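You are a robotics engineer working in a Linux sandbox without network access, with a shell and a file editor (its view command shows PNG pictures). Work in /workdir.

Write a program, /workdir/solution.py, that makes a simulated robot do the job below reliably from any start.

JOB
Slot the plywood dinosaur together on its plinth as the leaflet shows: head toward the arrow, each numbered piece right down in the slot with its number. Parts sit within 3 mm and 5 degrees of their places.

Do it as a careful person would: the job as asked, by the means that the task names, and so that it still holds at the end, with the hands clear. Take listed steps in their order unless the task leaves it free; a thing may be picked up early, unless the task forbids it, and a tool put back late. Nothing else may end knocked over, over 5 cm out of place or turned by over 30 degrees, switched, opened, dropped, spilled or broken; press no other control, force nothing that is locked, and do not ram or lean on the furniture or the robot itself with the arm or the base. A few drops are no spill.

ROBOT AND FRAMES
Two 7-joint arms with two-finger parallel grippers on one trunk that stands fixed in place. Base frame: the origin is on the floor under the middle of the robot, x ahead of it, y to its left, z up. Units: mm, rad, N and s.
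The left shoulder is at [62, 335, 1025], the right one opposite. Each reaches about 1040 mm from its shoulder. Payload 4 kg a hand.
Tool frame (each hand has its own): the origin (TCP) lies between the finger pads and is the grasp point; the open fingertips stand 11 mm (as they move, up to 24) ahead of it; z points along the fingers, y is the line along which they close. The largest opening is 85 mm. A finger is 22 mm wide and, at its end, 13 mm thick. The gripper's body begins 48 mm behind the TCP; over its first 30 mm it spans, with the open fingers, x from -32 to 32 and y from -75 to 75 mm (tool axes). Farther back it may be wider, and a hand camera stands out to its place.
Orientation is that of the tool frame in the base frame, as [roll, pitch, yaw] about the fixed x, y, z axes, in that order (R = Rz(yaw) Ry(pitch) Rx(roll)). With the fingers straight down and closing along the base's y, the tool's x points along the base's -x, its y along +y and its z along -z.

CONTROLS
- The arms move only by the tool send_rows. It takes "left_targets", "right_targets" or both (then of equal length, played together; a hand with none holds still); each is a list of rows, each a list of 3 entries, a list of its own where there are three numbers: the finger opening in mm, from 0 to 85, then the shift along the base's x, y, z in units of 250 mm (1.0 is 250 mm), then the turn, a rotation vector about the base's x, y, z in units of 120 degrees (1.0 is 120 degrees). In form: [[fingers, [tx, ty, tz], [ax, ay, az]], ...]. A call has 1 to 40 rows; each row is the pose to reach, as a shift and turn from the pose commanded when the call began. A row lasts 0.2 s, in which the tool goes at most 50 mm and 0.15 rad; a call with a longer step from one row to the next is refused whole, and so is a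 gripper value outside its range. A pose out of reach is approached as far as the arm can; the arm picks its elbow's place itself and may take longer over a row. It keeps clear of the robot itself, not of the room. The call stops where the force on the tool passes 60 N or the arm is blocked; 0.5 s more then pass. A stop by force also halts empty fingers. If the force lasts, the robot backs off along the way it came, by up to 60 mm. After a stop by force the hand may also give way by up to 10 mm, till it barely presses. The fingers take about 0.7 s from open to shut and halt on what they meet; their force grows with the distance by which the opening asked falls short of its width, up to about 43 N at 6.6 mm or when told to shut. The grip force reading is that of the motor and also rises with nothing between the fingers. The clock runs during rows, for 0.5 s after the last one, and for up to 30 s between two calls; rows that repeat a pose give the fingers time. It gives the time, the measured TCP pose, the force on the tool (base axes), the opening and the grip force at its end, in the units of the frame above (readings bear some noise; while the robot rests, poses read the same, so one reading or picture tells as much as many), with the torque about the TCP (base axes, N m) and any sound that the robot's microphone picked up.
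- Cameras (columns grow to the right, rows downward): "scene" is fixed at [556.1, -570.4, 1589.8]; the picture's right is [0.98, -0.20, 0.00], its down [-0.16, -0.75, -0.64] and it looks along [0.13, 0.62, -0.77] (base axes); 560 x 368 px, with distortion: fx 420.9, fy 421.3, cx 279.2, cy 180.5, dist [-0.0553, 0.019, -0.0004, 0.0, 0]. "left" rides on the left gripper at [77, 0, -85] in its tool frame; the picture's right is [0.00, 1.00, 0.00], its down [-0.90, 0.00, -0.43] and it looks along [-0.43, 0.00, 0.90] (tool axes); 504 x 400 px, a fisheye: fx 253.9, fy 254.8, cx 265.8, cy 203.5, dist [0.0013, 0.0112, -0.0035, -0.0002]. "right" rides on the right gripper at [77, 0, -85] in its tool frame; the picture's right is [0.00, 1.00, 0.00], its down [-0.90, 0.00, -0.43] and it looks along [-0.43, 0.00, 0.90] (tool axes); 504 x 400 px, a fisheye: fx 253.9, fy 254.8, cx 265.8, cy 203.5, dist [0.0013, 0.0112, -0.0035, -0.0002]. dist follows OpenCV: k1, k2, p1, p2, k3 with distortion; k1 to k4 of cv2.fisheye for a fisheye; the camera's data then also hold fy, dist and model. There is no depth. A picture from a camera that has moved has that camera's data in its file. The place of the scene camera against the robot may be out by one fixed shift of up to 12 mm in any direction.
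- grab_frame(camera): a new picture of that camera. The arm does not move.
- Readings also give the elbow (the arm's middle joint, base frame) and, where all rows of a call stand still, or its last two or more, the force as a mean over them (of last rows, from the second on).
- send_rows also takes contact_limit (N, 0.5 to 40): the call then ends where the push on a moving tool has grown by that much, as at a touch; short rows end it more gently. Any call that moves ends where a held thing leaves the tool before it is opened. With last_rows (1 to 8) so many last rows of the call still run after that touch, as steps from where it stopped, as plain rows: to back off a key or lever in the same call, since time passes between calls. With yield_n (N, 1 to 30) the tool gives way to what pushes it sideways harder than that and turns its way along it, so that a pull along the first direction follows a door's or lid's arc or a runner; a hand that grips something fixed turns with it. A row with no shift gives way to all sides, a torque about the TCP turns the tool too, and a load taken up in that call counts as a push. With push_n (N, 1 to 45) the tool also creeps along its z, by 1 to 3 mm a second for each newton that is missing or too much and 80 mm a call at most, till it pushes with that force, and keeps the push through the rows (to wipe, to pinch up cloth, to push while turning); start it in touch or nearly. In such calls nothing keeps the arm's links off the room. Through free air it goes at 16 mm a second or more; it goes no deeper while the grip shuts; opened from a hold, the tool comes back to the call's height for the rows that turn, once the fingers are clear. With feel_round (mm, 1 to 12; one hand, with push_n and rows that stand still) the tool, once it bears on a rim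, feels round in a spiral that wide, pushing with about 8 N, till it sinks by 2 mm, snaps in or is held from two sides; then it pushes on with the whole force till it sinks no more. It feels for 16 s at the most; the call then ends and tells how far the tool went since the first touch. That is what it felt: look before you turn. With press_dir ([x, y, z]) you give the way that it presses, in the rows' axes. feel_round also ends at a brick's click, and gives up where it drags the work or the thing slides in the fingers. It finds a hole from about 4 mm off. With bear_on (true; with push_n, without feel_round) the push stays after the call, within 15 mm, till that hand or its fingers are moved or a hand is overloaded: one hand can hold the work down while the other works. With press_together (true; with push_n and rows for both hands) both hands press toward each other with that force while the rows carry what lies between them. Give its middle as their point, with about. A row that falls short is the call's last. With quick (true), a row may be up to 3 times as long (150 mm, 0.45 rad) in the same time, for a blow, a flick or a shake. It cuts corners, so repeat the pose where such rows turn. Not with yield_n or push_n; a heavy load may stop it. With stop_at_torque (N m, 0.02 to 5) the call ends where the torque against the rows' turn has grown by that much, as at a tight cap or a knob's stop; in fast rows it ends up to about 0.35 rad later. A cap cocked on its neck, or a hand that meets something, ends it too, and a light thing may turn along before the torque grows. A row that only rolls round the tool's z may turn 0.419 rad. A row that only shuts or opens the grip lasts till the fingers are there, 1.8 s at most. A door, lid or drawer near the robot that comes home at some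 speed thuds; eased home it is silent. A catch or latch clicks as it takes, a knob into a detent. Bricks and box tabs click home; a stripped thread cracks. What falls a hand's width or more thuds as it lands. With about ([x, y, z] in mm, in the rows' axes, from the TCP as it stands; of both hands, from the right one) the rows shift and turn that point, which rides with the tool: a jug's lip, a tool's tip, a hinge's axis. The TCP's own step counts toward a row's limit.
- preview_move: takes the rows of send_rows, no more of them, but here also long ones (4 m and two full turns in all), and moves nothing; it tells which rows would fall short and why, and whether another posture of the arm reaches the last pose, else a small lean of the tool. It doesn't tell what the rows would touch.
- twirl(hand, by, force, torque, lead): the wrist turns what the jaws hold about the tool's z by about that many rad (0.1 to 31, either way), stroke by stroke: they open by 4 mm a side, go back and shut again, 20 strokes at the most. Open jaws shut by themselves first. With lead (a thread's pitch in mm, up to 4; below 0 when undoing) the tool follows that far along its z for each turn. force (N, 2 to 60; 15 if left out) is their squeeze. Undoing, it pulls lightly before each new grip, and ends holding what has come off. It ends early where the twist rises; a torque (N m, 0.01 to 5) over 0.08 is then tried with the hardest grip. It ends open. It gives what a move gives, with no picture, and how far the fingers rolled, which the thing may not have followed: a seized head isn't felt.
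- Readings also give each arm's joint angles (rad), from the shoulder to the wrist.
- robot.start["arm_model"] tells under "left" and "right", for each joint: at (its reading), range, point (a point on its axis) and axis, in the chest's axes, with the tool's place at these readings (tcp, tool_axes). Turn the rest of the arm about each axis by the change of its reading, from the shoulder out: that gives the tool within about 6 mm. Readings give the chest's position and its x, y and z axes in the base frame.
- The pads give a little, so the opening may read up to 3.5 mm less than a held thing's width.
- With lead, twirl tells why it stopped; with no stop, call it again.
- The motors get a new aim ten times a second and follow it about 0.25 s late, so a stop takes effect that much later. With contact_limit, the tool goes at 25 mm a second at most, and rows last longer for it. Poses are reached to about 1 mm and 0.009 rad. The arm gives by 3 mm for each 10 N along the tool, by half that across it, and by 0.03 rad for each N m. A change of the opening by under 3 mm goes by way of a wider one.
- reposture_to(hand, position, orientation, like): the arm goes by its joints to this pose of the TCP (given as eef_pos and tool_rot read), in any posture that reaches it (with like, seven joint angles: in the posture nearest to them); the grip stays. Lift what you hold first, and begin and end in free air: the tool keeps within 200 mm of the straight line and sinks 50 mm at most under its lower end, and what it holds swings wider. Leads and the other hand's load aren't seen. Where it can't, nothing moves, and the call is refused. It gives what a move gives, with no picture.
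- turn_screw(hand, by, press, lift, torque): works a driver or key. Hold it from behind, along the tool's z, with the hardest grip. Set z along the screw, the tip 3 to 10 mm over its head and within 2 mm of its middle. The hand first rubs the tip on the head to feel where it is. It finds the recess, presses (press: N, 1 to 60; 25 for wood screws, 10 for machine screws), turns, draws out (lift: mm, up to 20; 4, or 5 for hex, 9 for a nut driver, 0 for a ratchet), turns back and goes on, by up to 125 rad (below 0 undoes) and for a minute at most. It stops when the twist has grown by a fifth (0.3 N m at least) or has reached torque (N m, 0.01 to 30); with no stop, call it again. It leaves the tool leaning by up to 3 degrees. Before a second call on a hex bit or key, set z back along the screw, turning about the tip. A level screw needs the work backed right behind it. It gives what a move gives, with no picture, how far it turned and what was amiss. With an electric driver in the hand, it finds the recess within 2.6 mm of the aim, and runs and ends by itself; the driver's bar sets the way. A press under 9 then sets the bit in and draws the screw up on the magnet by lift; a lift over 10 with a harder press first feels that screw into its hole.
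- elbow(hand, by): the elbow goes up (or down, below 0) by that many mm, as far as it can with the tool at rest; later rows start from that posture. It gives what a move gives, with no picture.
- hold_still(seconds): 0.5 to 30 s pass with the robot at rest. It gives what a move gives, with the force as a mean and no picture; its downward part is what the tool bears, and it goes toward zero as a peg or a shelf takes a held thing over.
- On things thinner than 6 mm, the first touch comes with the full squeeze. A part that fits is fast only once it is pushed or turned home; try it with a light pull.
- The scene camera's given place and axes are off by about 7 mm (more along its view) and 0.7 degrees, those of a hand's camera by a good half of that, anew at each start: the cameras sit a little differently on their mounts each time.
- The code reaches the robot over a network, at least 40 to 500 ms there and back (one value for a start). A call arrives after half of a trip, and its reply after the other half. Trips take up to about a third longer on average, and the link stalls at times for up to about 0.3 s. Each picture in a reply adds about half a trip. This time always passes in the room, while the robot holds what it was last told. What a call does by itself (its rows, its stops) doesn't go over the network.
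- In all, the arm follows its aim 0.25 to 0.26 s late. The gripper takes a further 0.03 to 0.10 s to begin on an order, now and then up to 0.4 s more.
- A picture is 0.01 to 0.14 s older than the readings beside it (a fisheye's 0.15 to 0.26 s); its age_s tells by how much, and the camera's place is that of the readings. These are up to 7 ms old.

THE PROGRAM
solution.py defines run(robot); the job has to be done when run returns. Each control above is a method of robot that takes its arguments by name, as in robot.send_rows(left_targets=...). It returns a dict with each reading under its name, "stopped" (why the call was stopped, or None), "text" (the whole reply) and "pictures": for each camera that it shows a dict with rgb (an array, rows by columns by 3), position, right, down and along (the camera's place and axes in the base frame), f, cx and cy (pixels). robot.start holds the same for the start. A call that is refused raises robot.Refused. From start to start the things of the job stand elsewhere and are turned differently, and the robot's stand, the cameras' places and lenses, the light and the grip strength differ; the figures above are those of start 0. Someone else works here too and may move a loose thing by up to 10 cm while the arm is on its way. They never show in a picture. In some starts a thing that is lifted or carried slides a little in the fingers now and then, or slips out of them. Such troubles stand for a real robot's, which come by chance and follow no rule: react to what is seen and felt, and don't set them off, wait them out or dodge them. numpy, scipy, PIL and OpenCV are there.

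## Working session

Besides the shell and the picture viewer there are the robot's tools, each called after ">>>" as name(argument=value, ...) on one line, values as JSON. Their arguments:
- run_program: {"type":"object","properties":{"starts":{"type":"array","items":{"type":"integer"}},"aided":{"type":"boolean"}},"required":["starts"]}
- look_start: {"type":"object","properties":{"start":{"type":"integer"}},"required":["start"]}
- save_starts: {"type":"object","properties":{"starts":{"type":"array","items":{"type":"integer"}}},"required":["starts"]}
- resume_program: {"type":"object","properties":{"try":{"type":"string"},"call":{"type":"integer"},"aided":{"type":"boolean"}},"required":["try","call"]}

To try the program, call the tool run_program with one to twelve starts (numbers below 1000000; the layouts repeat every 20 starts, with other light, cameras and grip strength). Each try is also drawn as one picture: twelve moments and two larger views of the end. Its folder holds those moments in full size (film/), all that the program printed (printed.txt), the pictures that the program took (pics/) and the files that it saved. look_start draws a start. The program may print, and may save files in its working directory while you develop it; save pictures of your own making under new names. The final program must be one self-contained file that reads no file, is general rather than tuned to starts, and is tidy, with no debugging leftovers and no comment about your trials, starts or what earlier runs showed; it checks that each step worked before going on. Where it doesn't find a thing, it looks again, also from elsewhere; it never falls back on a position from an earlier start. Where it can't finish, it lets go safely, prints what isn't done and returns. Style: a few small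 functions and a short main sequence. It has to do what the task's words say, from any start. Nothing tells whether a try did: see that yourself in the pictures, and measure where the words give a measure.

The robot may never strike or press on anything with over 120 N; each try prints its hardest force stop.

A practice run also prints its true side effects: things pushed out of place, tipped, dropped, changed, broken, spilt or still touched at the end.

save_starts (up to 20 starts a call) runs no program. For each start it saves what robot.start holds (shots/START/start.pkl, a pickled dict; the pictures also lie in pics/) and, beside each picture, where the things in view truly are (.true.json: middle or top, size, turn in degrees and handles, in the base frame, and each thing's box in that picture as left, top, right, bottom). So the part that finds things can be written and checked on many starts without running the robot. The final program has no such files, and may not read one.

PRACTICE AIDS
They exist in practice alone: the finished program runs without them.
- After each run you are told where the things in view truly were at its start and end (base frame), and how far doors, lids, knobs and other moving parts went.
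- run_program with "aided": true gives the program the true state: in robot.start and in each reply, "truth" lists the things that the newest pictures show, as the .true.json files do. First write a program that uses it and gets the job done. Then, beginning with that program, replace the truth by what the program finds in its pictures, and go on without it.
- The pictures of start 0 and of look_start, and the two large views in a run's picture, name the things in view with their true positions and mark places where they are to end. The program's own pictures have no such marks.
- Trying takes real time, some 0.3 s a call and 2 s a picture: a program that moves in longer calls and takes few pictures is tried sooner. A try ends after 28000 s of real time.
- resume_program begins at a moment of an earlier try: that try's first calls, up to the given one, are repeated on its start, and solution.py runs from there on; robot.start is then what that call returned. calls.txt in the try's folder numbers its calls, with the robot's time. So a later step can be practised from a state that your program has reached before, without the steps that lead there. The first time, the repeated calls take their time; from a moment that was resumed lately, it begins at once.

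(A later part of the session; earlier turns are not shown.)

>>> run_program(starts=[220,221,222,223,224,225,226,227,228,229])

```text
start 220: the program ran to its end; ended at 869 s after 499 calls; force stops 0; side effects: none; picture: runs/038_start220/film.png
truly, at the start (base frame, mm): model plinth middle [697.0, -93.0, 749.0], turned 154.0 degrees; fore leg piece middle [755.0, 179.0, 790.0], turned -90.0 degrees; hind leg piece middle [755.0, 67.0, 790.0], turned -90.0 degrees; dinosaur spine middle [643.0, 175.0, 772.0], turned -90.0 degrees; horn piece middle [699.0, 146.0, 779.0], turned -90.0 degrees; neck frill middle [755.0, 293.0, 780.0], turned -90.0 degrees; shoulder rib middle [587.0, 59.0, 776.0], turned -90.0 degrees; chest rib middle [699.0, 297.0, 781.0], turned -90.0 degrees; belly rib middle [699.0, 61.0, 785.0], turned -90.0 degrees; flank rib middle [587.0, 297.0, 778.0], turned -90.0 degrees; loin rib middle [587.0, 205.0, 773.0], turned -90.0 degrees; large tail bone middle [699.0, 207.0, 769.0], turned -90.0 degrees; small tail bone middle [587.0, 133.0, 767.0], turned -90.0 degrees; green plug middle [562.0, 466.0, 746.0], turned 180.0 degrees; planet gear middle [596.0, -430.0, 747.0], turned -90.0 degrees; blue plug middle [605.0, 488.0, 746.0], turned 180.0 degrees
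truly, at the end (base frame, mm): model plinth middle [622.0, -111.0, 749.0], turned -137.0 degrees; fore leg piece middle [668.0, -68.0, 789.0], turned -47.0 degrees; hind leg piece middle [576.0, -154.0, 789.0], turned -47.0 degrees; dinosaur spine middle [622.0, -112.0, 824.0], turned -137.0 degrees; horn piece middle [702.0, -37.0, 846.0], turned -47.0 degrees; neck frill middle [686.0, -52.0, 842.0], turned -45.0 degrees; shoulder rib middle [653.0, -82.0, 830.0], turned -47.0 degrees; chest rib middle [638.0, -97.0, 828.0], turned -47.0 degrees; belly rib middle [622.0, -111.0, 826.0], turned -47.0 degrees; flank rib middle [607.0, -125.0, 831.0], turned -47.0 degrees; loin rib middle [592.0, -140.0, 833.0], turned -47.0 degrees; large tail bone middle [559.0, -170.0, 826.0], turned -47.0 degrees; small tail bone middle [543.0, -185.0, 821.0], turned -46.0 degrees; planet gear middle [596.0, -430.0, 747.0], turned -90.0 degrees; blue plug middle [605.0, 488.0, 746.0], turned 180.0 degrees; planet gear middle [681.0, -435.0, 747.0], turned -83.0 degrees
The dinosaur is complete.

start 221: the program ran to its end; ended at 1093 s after 528 calls; force stops 0; side effects: none; picture: runs/038_start221/film.png
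truly, at the start (base frame, mm): model plinth middle [671.0, -275.0, 749.0], turned -45.0 degrees; fore leg piece middle [755.0, 79.0, 790.0], turned -90.0 degrees; hind leg piece middle [755.0, -33.0, 790.0], turned -90.0 degrees; dinosaur spine middle [643.0, 75.0, 772.0], turned -90.0 degrees; horn piece middle [699.0, 46.0, 779.0], turned -90.0 degrees; neck frill middle [755.0, 193.0, 780.0], turned -90.0 degrees; shoulder rib middle [587.0, -41.0, 776.0], turned -90.0 degrees; chest rib middle [699.0, 197.0, 781.0], turned -90.0 degrees; belly rib middle [699.0, -39.0, 785.0], turned -90.0 degrees; flank rib middle [587.0, 197.0, 778.0], turned -90.0 degrees; loin rib middle [587.0, 105.0, 773.0], turned -90.0 degrees; large tail bone middle [699.0, 107.0, 769.0], turned -90.0 degrees; small tail bone middle [587.0, 33.0, 767.0], turned -90.0 degrees; green plug middle [562.0, 366.0, 746.0], turned 180.0 degrees
truly, at the end (base frame, mm): model plinth middle [621.0, -216.0, 749.0], turned -131.0 degrees; fore leg piece middle [662.0, -168.0, 789.0], turned -41.0 degrees; hind leg piece middle [581.0, -264.0, 789.0], turned -41.0 degrees; dinosaur spine middle [621.0, -217.0, 824.0], turned -130.0 degrees; horn piece middle [692.0, -133.0, 846.0], turned -41.0 degrees; neck frill middle [678.0, -150.0, 842.0], turned -40.0 degrees; shoulder rib middle [648.0, -184.0, 830.0], turned -40.0 degrees; chest rib middle [635.0, -200.0, 828.0], turned -40.0 degrees; belly rib middle [621.0, -216.0, 826.0], turned -41.0 degrees; flank rib middle [608.0, -232.0, 831.0], turned -41.0 degrees; loin rib middle [594.0, -248.0, 833.0], turned -40.0 degrees; large tail bone middle [565.0, -283.0, 826.0], turned -40.0 degrees; small tail bone middle [551.0, -300.0, 821.0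], turned -41.0 degrees; red plug middle [648.0, 402.0, 746.0], turned 180.0 degrees; planet gear middle [596.0, -530.0, 747.0], turned -90.0 degrees; yellow plug middle [691.0, 356.0, 746.0], turned 180.0 degrees
The dinosaur is complete.

start 222: the program ran to its end; ended at 1126 s after 555 calls; force stops 0; side effects: none; picture: runs/038_start222/film.png
truly, at the start (base frame, mm): model plinth middle [706.0, -144.0, 749.0], turned 62.0 degrees; fore leg piece middle [755.0, 229.0, 790.0], turned -90.0 degrees; hind leg piece middle [755.0, 117.0, 790.0], turned -90.0 degrees; dinosaur spine middle [643.0, 225.0, 772.0], turned -90.0 degrees; horn piece middle [699.0, 196.0, 779.0], turned -90.0 degrees; neck frill middle [755.0, 343.0, 780.0], turned -90.0 degrees; shoulder rib middle [587.0, 109.0, 776.0], turned -90.0 degrees; chest rib middle [699.0, 347.0, 781.0], turned -90.0 degrees; belly rib middle [699.0, 111.0, 785.0], turned -90.0 degrees; flank rib middle [587.0, 347.0, 778.0], turned -90.0 degrees; loin rib middle [587.0, 255.0, 773.0], turned -90.0 degrees; large tail bone middle [699.0, 257.0, 769.0], turned -90.0 degrees; small tail bone middle [587.0, 183.0, 767.0], turned -90.0 degrees; green plug middle [562.0, 516.0, 746.0], turned 180.0 degrees; blue plug middle [605.0, 538.0, 746.0], turned 180.0 degrees; yellow plug middle [691.0, 506.0, 746.0], turned 180.0 degrees
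truly, at the end (base frame, mm): model plinth middle [625.0, -59.0, 749.0], turned -134.0 degrees; fore leg piece middle [669.0, -13.0, 789.0], turned -44.0 degrees; hind leg piece middle [582.0, -104.0, 789.0], turned -44.0 degrees; dinosaur spine middle [625.0, -59.0, 824.0], turned -134.0 degrees; horn piece middle [701.0, 20.0, 846.0], turned -43.0 degrees; neck frill middle [685.0, 5.0, 842.0], turned -43.0 degrees; shoulder rib middle [654.0, -28.0, 830.0], turned -44.0 degrees; chest rib middle [640.0, -44.0, 828.0], turned -44.0 degrees; belly rib middle [625.0, -59.0, 826.0], turned -44.0 degrees; flank rib middle [611.0, -74.0, 831.0], turned -44.0 degrees; loin rib middle [596.0, -89.0, 833.0], turned -43.0 degrees; large tail bone middle [565.0, -122.0, 826.0], turned -43.0 degrees; small tail bone middle [550.0, -138.0, 821.0], turned -44.0 degrees; planet gear middle [596.0, -380.0, 747.0], turned -90.0 degrees; green plug middle [562.0, 516.0, 746.0], turned 180.0 degrees; ring gear middle [611.0, -500.0, 747.0], turned -90.0 degrees
The dinosaur is complete.

start 223: the program ran to its end; ended at 969 s after 536 calls; force stops 0; side effects: none; picture: runs/038_start223/film.png
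truly, at the start (base frame, mm): model plinth middle [653.0, -310.0, 749.0], turned -23.0 degrees; fore leg piece middle [755.0, 129.0, 790.0], turned -90.0 degrees; hind leg piece middle [755.0, 17.0, 790.0], turned -90.0 degrees; dinosaur spine middle [643.0, 125.0, 772.0], turned -90.0 degrees; horn piece middle [699.0, 96.0, 779.0], turned -90.0 degrees; neck frill middle [755.0, 243.0, 780.0], turned -90.0 degrees; shoulder rib middle [587.0, 9.0, 776.0], turned -90.0 degrees; chest rib middle [699.0, 247.0, 781.0], turned -90.0 degrees; belly rib middle [699.0, 11.0, 785.0], turned -90.0 degrees; flank rib middle [587.0, 247.0, 778.0], turned -90.0 degrees; loin rib middle [587.0, 155.0, 773.0], turned -90.0 degrees; large tail bone middle [699.0, 157.0, 769.0], turned -90.0 degrees; small tail bone middle [587.0, 83.0, 767.0], turned -90.0 degrees; green plug middle [562.0, 416.0, 746.0], turned 180.0 degrees; blue plug middle [605.0, 438.0, 746.0], turned 180.0 degrees; yellow plug middle [691.0, 406.0, 746.0], turned 180.0 degrees
truly, at the end (base frame, mm): model plinth middle [626.0, -159.0, 749.0], turned -130.0 degrees; fore leg piece middle [666.0, -111.0, 789.0], turned -40.0 degrees; hind leg piece middle [585.0, -207.0, 789.0], turned -40.0 degrees; dinosaur spine middle [625.0, -160.0, 824.0], turned -130.0 degrees; horn piece middle [696.0, -76.0, 846.0], turned -40.0 degrees; neck frill middle [682.0, -93.0, 842.0], turned -40.0 degrees; shoulder rib middle [653.0, -127.0, 830.0], turned -40.0 degrees; chest rib middle [639.0, -143.0, 828.0], turned -40.0 degrees; belly rib middle [626.0, -159.0, 826.0], turned -40.0 degrees; flank rib middle [612.0, -175.0, 831.0], turned -41.0 degrees; loin rib middle [598.0, -191.0, 833.0], turned -41.0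 degrees; large tail bone middle [569.0, -226.0, 826.0], turned -41.0 degrees; small tail bone middle [555.0, -242.0, 821.0], turned -41.0 degrees; green plug middle [562.0, 416.0, 746.0], turned 180.0 degrees; blue plug middle [605.0, 438.0, 746.0], turned 180.0 degrees; planet gear middle [596.0, -480.0, 747.0], turned -90.0 degrees
The dinosaur is complete.

start 224: the program ran to its end; ended at 919 s after 511 calls; force stops 0; side effects: none; picture: runs/038_start224/film.png
truly, at the start (base frame, mm): model plinth middle [733.0, -311.0, 749.0], turned -168.0 degrees; fore leg piece middle [755.0, 79.0, 790.0], turned -90.0 degrees; hind leg piece middle [755.0, -33.0, 790.0], turned -90.0 degrees; dinosaur spine middle [643.0, 75.0, 772.0], turned -90.0 degrees; horn piece middle [699.0, 46.0, 779.0], turned -90.0 degrees; neck frill middle [755.0, 193.0, 780.0], turned -90.0 degrees; shoulder rib middle [587.0, -41.0, 776.0], turned -90.0 degrees; chest rib middle [699.0, 197.0, 781.0], turned -90.0 degrees; belly rib middle [699.0, -39.0, 785.0], turned -90.0 degrees; flank rib middle [587.0, 197.0, 778.0], turned -90.0 degrees; loin rib middle [587.0, 105.0, 773.0], turned -90.0 degrees; large tail bone middle [699.0, 107.0, 769.0], turned -90.0 degrees; small tail bone middle [587.0, 33.0, 767.0], turned -90.0 degrees; green plug middle [562.0, 366.0, 746.0], turned 180.0 degrees; blue plug middle [605.0, 388.0, 746.0], turned 180.0 degrees; yellow plug middle [691.0, 356.0, 746.0], turned 180.0 degrees
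truly, at the end (base frame, mm): model plinth middle [626.0, -213.0, 749.0], turned -133.0 degrees; fore leg piece middle [669.0, -167.0, 789.0], turned -43.0 degrees; hind leg piece middle [583.0, -259.0, 789.0], turned -43.0 degrees; dinosaur spine middle [626.0, -213.0, 824.0], turned -133.0 degrees; horn piece middle [701.0, -133.0, 846.0], turned -45.0 degrees; neck frill middle [686.0, -149.0, 842.0], turned -43.0 degrees; shoulder rib middle [655.0, -182.0, 830.0], turned -43.0 degrees; chest rib middle [641.0, -197.0, 828.0], turned -43.0 degrees; belly rib middle [626.0, -213.0, 826.0], turned -43.0 degrees; flank rib middle [612.0, -228.0, 831.0], turned -43.0 degrees; loin rib middle [597.0, -243.0, 833.0], turned -43.0 degrees; large tail bone middle [567.0, -276.0, 826.0], turned -43.0 degrees; small tail bone middle [551.0, -292.0, 821.0], turned -43.0 degrees; blue plug middle [605.0, 388.0, 746.0], turned 180.0 degrees; red plug middle [648.0, 402.0, 746.0], turned 180.0 degrees; planet gear middle [596.0, -530.0, 747.0], turned -90.0 degrees
The dinosaur is complete.

start 225: the program ran to its end; ended at 1077 s after 597 calls; force stops 0; side effects: none; picture: runs/038_start225/film.png
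truly, at the start (base frame, mm): model plinth middle [750.0, -268.0, 749.0], turned 44.0 degrees; fore leg piece middle [755.0, 129.0, 790.0], turned -90.0 degrees; hind leg piece middle [755.0, 17.0, 790.0], turned -90.0 degrees; dinosaur spine middle [643.0, 125.0, 772.0], turned -90.0 degrees; horn piece middle [699.0, 96.0, 779.0], turned -90.0 degrees; neck frill middle [755.0, 243.0, 780.0], turned -90.0 degrees; shoulder rib middle [587.0, 9.0, 776.0], turned -90.0 degrees; chest rib middle [699.0, 247.0, 781.0], turned -90.0 degrees; belly rib middle [699.0, 11.0, 785.0], turned -90.0 degrees; flank rib middle [587.0, 247.0, 778.0], turned -90.0 degrees; loin rib middle [587.0, 155.0, 773.0], turned -90.0 degrees; large tail bone middle [699.0, 157.0, 769.0], turned -90.0 degrees; small tail bone middle [587.0, 83.0, 767.0], turned -90.0 degrees; green plug middle [562.0, 416.0, 746.0], turned 180.0 degrees; planet gear middle [596.0, -480.0, 747.0], turned -90.0 degrees; blue plug middle [605.0, 438.0, 746.0], turned 180.0 degrees
truly, at the end (base frame, mm): model plinth middle [623.0, -163.0, 749.0], turned -128.0 degrees; fore leg piece middle [661.0, -113.0, 789.0], turned -38.0 degrees; hind leg piece middle [584.0, -212.0, 789.0], turned -38.0 degrees; dinosaur spine middle [622.0, -163.0, 824.0], turned -128.0 degrees; horn piece middle [689.0, -76.0, 846.0], turned -36.0 degrees; neck frill middle [676.0, -94.0, 842.0], turned -37.0 degrees; shoulder rib middle [648.0, -129.0, 830.0], turned -38.0 degrees; chest rib middle [635.0, -146.0, 828.0], turned -38.0 degrees; belly rib middle [623.0, -162.0, 826.0], turned -38.0 degrees; flank rib middle [610.0, -179.0, 831.0], turned -38.0 degrees; loin rib middle [597.0, -196.0, 833.0], turned -38.0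 degrees; large tail bone middle [569.0, -231.0, 826.0], turned -38.0 degrees; small tail bone middle [556.0, -249.0, 821.0], turned -38.0 degrees; green plug middle [562.0, 416.0, 746.0], turned 180.0 degrees; blue plug middle [605.0, 438.0, 746.0], turned 180.0 degrees; planet gear middle [596.0, -480.0, 747.0], turned -90.0 degrees
The dinosaur is complete.

start 226: the program ran to its end; ended at 956 s after 557 calls; force stops 0; side effects: none; picture: runs/038_start226/film.png
truly, at the start (base frame, mm): model plinth middle [645.0, -292.0, 749.0], turned -27.0 degrees; fore leg piece middle [755.0, 129.0, 790.0], turned -90.0 degrees; hind leg piece middle [755.0, 17.0, 790.0], turned -90.0 degrees; dinosaur spine middle [643.0, 125.0, 772.0], turned -90.0 degrees; horn piece middle [699.0, 96.0, 779.0], turned -90.0 degrees; neck frill middle [755.0, 243.0, 780.0], turned -90.0 degrees; shoulder rib middle [587.0, 9.0, 776.0], turned -90.0 degrees; chest rib middle [699.0, 247.0, 781.0], turned -90.0 degrees; belly rib middle [699.0, 11.0, 785.0], turned -90.0 degrees; flank rib middle [587.0, 247.0, 778.0], turned -90.0 degrees; loin rib middle [587.0, 155.0, 773.0], turned -90.0 degrees; large tail bone middle [699.0, 157.0, 769.0], turned -90.0 degrees; small tail bone middle [587.0, 83.0, 767.0], turned -90.0 degrees; planet gear middle [596.0, -480.0, 747.0], turned -90.0 degrees; planet gear middle [681.0, -485.0, 747.0], turned -83.0 degrees; green plug middle [562.0, 416.0, 746.0], turned 180.0 degrees
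truly, at the end (base frame, mm): model plinth middle [616.0, -166.0, 749.0], turned -131.0 degrees; fore leg piece middle [657.0, -119.0, 789.0], turned -41.0 degrees; hind leg piece middle [574.0, -214.0, 789.0], turned -41.0 degrees; dinosaur spine middle [615.0, -167.0, 824.0], turned -131.0 degrees; horn piece middle [688.0, -84.0, 846.0], turned -41.0 degrees; neck frill middle [673.0, -101.0, 842.0], turned -41.0 degrees; shoulder rib middle [643.0, -135.0, 830.0], turned -42.0 degrees; chest rib middle [629.0, -150.0, 828.0], turned -42.0 degrees; belly rib middle [616.0, -166.0, 826.0], turned -42.0 degrees; flank rib middle [602.0, -182.0, 831.0], turned -42.0 degrees; loin rib middle [588.0, -198.0, 833.0], turned -42.0 degrees; large tail bone middle [558.0, -231.0, 826.0], turned -42.0 degrees; small tail bone middle [544.0, -248.0, 821.0], turned -41.0 degrees; planet gear middle [596.0, -480.0, 747.0], turned -90.0 degrees; yellow plug middle [691.0, 406.0, 746.0], turned 180.0 degrees; planet gear middle [681.0, -485.0, 747.0], turned -83.0 degrees
The dinosaur is complete.

start 227: the program ran to its end; ended at 1060 s after 527 calls; force stops 0; side effects: none; picture: runs/038_start227/film.png
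truly, at the start (base frame, mm): model plinth middle [649.0, -161.0, 749.0], turned -90.0 degrees; fore leg piece middle [755.0, 179.0, 790.0], turned -90.0 degrees; hind leg piece middle [755.0, 67.0, 790.0], turned -90.0 degrees; dinosaur spine middle [643.0, 175.0, 772.0], turned -90.0 degrees; horn piece middle [699.0, 146.0, 779.0], turned -90.0 degrees; neck frill middle [755.0, 293.0, 780.0], turned -90.0 degrees; shoulder rib middle [587.0, 59.0, 776.0], turned -90.0 degrees; chest rib middle [699.0, 297.0, 781.0], turned -90.0 degrees; belly rib middle [699.0, 61.0, 785.0], turned -90.0 degrees; flank rib middle [587.0, 297.0, 778.0], turned -90.0 degrees; loin rib middle [587.0, 205.0, 773.0], turned -90.0 degrees; large tail bone middle [699.0, 207.0, 769.0], turned -90.0 degrees; small tail bone middle [587.0, 133.0, 767.0], turned -90.0 degrees; green plug middle [562.0, 466.0, 746.0], turned 180.0 degrees; blue plug middle [605.0, 488.0, 746.0], turned 180.0 degrees; yellow plug middle [691.0, 456.0, 746.0], turned 180.0 degrees
truly, at the end (base frame, mm): model plinth middle [619.0, -110.0, 749.0], turned -130.0 degrees; fore leg piece middle [660.0, -62.0, 789.0], turned -40.0 degrees; hind leg piece middle [579.0, -158.0, 789.0], turned -40.0 degrees; dinosaur spine middle [619.0, -111.0, 824.0], turned -130.0 degrees; horn piece middle [690.0, -26.0, 846.0], turned -40.0 degrees; neck frill middle [676.0, -43.0, 842.0], turned -39.0 degrees; shoulder rib middle [647.0, -78.0, 830.0], turned -40.0 degrees; chest rib middle [633.0, -94.0, 828.0], turned -40.0 degrees; belly rib middle [620.0, -110.0, 826.0], turned -41.0 degrees; flank rib middle [606.0, -126.0, 831.0], turned -40.0 degrees; loin rib middle [593.0, -142.0, 833.0], turned -40.0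 degrees; large tail bone middle [563.0, -176.0, 826.0], turned -40.0 degrees; small tail bone middle [549.0, -193.0, 821.0], turned -40.0 degrees; green plug middle [562.0, 466.0, 746.0], turned 180.0 degrees; planet gear middle [596.0, -430.0, 747.0], turned -90.0 degrees; blue plug middle [605.0, 488.0, 746.0], turned 180.0 degrees
The dinosaur is complete.

start 228: the program ran to its end; ended at 1102 s after 619 calls; force stops 0; side effects: none; picture: runs/038_start228/film.png
truly, at the start (base frame, mm): model plinth middle [689.0, -60.0, 749.0], turned 65.0 degrees; fore leg piece middle [755.0, 229.0, 790.0], turned -90.0 degrees; hind leg piece middle [755.0, 117.0, 790.0], turned -90.0 degrees; dinosaur spine middle [643.0, 225.0, 772.0], turned -90.0 degrees; horn piece middle [699.0, 196.0, 779.0], turned -90.0 degrees; neck frill middle [755.0, 343.0, 780.0], turned -90.0 degrees; shoulder rib middle [587.0, 109.0, 776.0], turned -90.0 degrees; chest rib middle [699.0, 347.0, 781.0], turned -90.0 degrees; belly rib middle [699.0, 111.0, 785.0], turned -90.0 degrees; flank rib middle [587.0, 347.0, 778.0], turned -90.0 degrees; loin rib middle [587.0, 255.0, 773.0], turned -90.0 degrees; large tail bone middle [699.0, 257.0, 769.0], turned -90.0 degrees; small tail bone middle [587.0, 183.0, 767.0], turned -90.0 degrees; green plug middle [562.0, 516.0, 746.0], turned 180.0 degrees; blue plug middle [605.0, 538.0, 746.0], turned 180.0 degrees; planet gear middle [596.0, -380.0, 747.0], turned -90.0 degrees
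truly, at the end (base frame, mm): model plinth middle [625.0, -56.0, 749.0], turned -134.0 degrees; fore leg piece middle [670.0, -12.0, 789.0], turned -44.0 degrees; hind leg piece middle [581.0, -101.0, 789.0], turned -44.0 degrees; dinosaur spine middle [625.0, -57.0, 824.0], turned -135.0 degrees; horn piece middle [702.0, 21.0, 846.0], turned -45.0 degrees; neck frill middle [687.0, 6.0, 842.0], turned -45.0 degrees; shoulder rib middle [655.0, -26.0, 830.0], turned -45.0 degrees; chest rib middle [640.0, -41.0, 828.0], turned -45.0 degrees; belly rib middle [625.0, -56.0, 826.0], turned -45.0 degrees; flank rib middle [611.0, -71.0, 831.0], turned -45.0 degrees; loin rib middle [596.0, -86.0, 833.0], turned -45.0 degrees; large tail bone middle [564.0, -118.0, 826.0], turned -45.0 degrees; small tail bone middle [549.0, -134.0, 821.0], turned -44.0 degrees; planet gear middle [596.0, -380.0, 747.0], turned -90.0 degrees; ring gear middle [611.0, -500.0, 747.0], turned -90.0 degrees; planet gear middle [681.0, -385.0, 747.0], turned -83.0 degrees
The dinosaur is complete.

start 229: the program ran to its end; ended at 1158 s after 552 calls; force stops 0; side effects: none; picture: runs/038_start229/film.png
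truly, at the start (base frame, mm): model plinth middle [618.0, -131.0, 749.0], turned 105.0 degrees; fore leg piece middle [755.0, 229.0, 790.0], turned -90.0 degrees; hind leg piece middle [755.0, 117.0, 790.0], turned -90.0 degrees; dinosaur spine middle [643.0, 225.0, 772.0], turned -90.0 degrees; horn piece middle [699.0, 196.0, 779.0], turned -90.0 degrees; neck frill middle [755.0, 343.0, 780.0], turned -90.0 degrees; shoulder rib middle [587.0, 109.0, 776.0], turned -90.0 degrees; chest rib middle [699.0, 347.0, 781.0], turned -90.0 degrees; belly rib middle [699.0, 111.0, 785.0], turned -90.0 degrees; flank rib middle [587.0, 347.0, 778.0], turned -90.0 degrees; loin rib middle [587.0, 255.0, 773.0], turned -90.0 degrees; large tail bone middle [699.0, 257.0, 769.0], turned -90.0 degrees; small tail bone middle [587.0, 183.0, 767.0], turned -90.0 degrees; green plug middle [562.0, 516.0, 746.0], turned 180.0 degrees; blue plug middle [605.0, 538.0, 746.0], turned 180.0 degrees; yellow plug middle [691.0, 506.0, 746.0], turned 180.0 degrees
truly, at the end (base frame, mm): model plinth middle [625.0, -64.0, 749.0], turned -137.0 degrees; fore leg piece middle [671.0, -20.0, 789.0], turned -47.0 degrees; hind leg piece middle [580.0, -107.0, 789.0], turned -47.0 degrees; dinosaur spine middle [625.0, -64.0, 824.0], turned -136.0 degrees; horn piece middle [704.0, 12.0, 846.0], turned -47.0 degrees; neck frill middle [688.0, -3.0, 842.0], turned -46.0 degrees; shoulder rib middle [656.0, -34.0, 830.0], turned -47.0 degrees; chest rib middle [641.0, -49.0, 828.0], turned -46.0 degrees; belly rib middle [626.0, -63.0, 826.0], turned -47.0 degrees; flank rib middle [610.0, -78.0, 831.0], turned -48.0 degrees; loin rib middle [595.0, -92.0, 833.0], turned -46.0 degrees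; large tail bone middle [562.0, -123.0, 826.0], turned -47.0 degrees; small tail bone middle [546.0, -139.0, 821.0], turned -46.0 degrees; planet gear middle [596.0, -380.0, 747.0], turned -90.0 degrees; green plug middle [562.0, 516.0, 746.0], turned 180.0 degrees; ring gear middle [611.0, -500.0, 747.0], turned -90.0 degrees
The dinosaur is complete.
```

View /workdir/runs/038_start229/film.png

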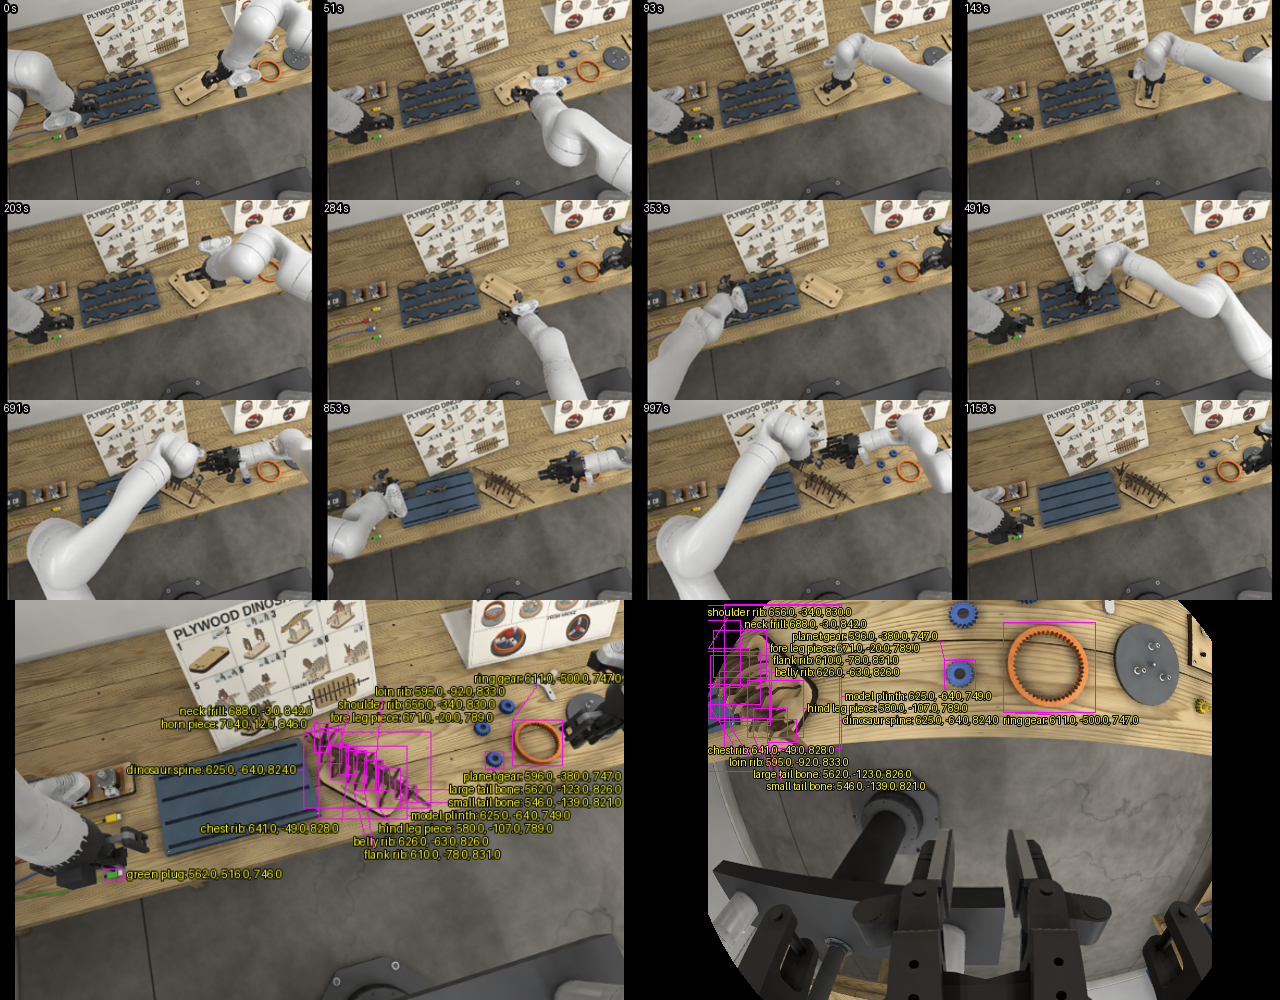

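```bash
cd /workdir && cat runs/038_*/printed.txt | sort | uniq -c; md5sum solution.py runs/038_start229/solution.py; python - <<'E'
import numpy as np
# plinth, fore, hind, spine, horn, frill, 3..9 : x, y, heading, as the run reported them
D={220:"622 -111 -137 668 -68 -47 576 -154 -47 622 -112 -137 702 -37 -47 686 -52 -45 653 -82 -47 638 -97 -47 622 -111 -47 607 -125 -47 592 -140 -47 559 -170 -47 543 -185 -46",
221:"621 -216 -131 662 -168 -41 581 -264 -41 621 -217 -130 692 -133 -41 678 -150 -40 648 -184 -40 635 -200 -40 621 -216 -41 608 -232 -41 594 -248 -40 565 -283 -40 551 -300 -41",
222:"625 -59 -134 669 -13 -44 582 -104 -44 625 -59 -134 701 20 -43 685 5 -43 654 -28 -44 640 -44 -44 625 -59 -44 611 -74 -44 596 -89 -43 565 -122 -43 550 -138 -44",
223:"626 -159 -130 666 -111 -40 585 -207 -40 625 -160 -130 696 -76 -40 682 -93 -40 653 -127 -40 639 -143 -40 626 -159 -40 612 -175 -41 598 -191 -41 569 -226 -41 555 -242 -41",
224:"626 -213 -133 669 -167 -43 583 -259 -43 626 -213 -133 701 -133 -45 686 -149 -43 655 -182 -43 641 -197 -43 626 -213 -43 612 -228 -43 597 -243 -43 567 -276 -43 551 -292 -43",
225:"623 -163 -128 661 -113 -38 584 -212 -38 622 -163 -128 689 -76 -36 676 -94 -37 648 -129 -38 635 -146 -38 623 -162 -38 610 -179 -38 597 -196 -38 569 -231 -38 556 -249 -38",
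226:"616 -166 -131 657 -119 -41 574 -214 -41 615 -167 -131 688 -84 -41 673 -101 -41 643 -135 -42 629 -150 -42 616 -166 -42 602 -182 -42 588 -198 -42 558 -231 -42 544 -248 -41",
227:"619 -110 -130 660 -62 -40 579 -158 -40 619 -111 -130 690 -26 -40 676 -43 -39 647 -78 -40 633 -94 -40 620 -110 -41 606 -126 -40 593 -142 -40 563 -176 -40 549 -193 -40",
228:"625 -56 -134 670 -12 -44 581 -101 -44 625 -57 -135 702 21 -45 687 6 -45 655 -26 -45 640 -41 -45 625 -56 -45 611 -71 -45 596 -86 -45 564 -118 -45 549 -134 -44",
229:"625 -64 -137 671 -20 -47 580 -107 -47 625 -64 -136 704 12 -47 688 -3 -46 656 -34 -47 641 -49 -46 626 -63 -47 610 -78 -48 595 -92 -46 562 -123 -47 546 -139 -46"}
X=[-63,63,.75,-109,-87,-42,-21,0,21,42,87,109]
for k,s in D.items():
    a=np.array(s.split(),float).reshape(-1,3); h=np.radians(a[0,2])
    e=np.hypot(*(a[1:,:2]-a[0,:2]-np.outer(X,[np.cos(h),np.sin(h)])).T)
    t=abs(a[1:,2]-a[0,2]-np.where(np.arange(12)==2,0,90))
    print(k,'worst mm',e.max().round(1),'worst deg',t.max())
E
```

```text
     10 The dinosaur is complete.
049ac83888def9653f77866253cd47aa  solution.py
049ac83888def9653f77866253cd47aa  runs/038_start229/solution.py
220 worst mm 0.8 worst deg 2.0
221 worst mm 2.3 worst deg 1.0
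222 worst mm 1.5 worst deg 1.0
223 worst mm 1.1 worst deg 1.0
224 worst mm 1.0 worst deg 2.0
225 worst mm 1.6 worst deg 2.0
226 worst mm 1.1 worst deg 1.0
227 worst mm 1.1 worst deg 1.0
228 worst mm 1.9 worst deg 1.0
229 worst mm 1.8 worst deg 1.0
```

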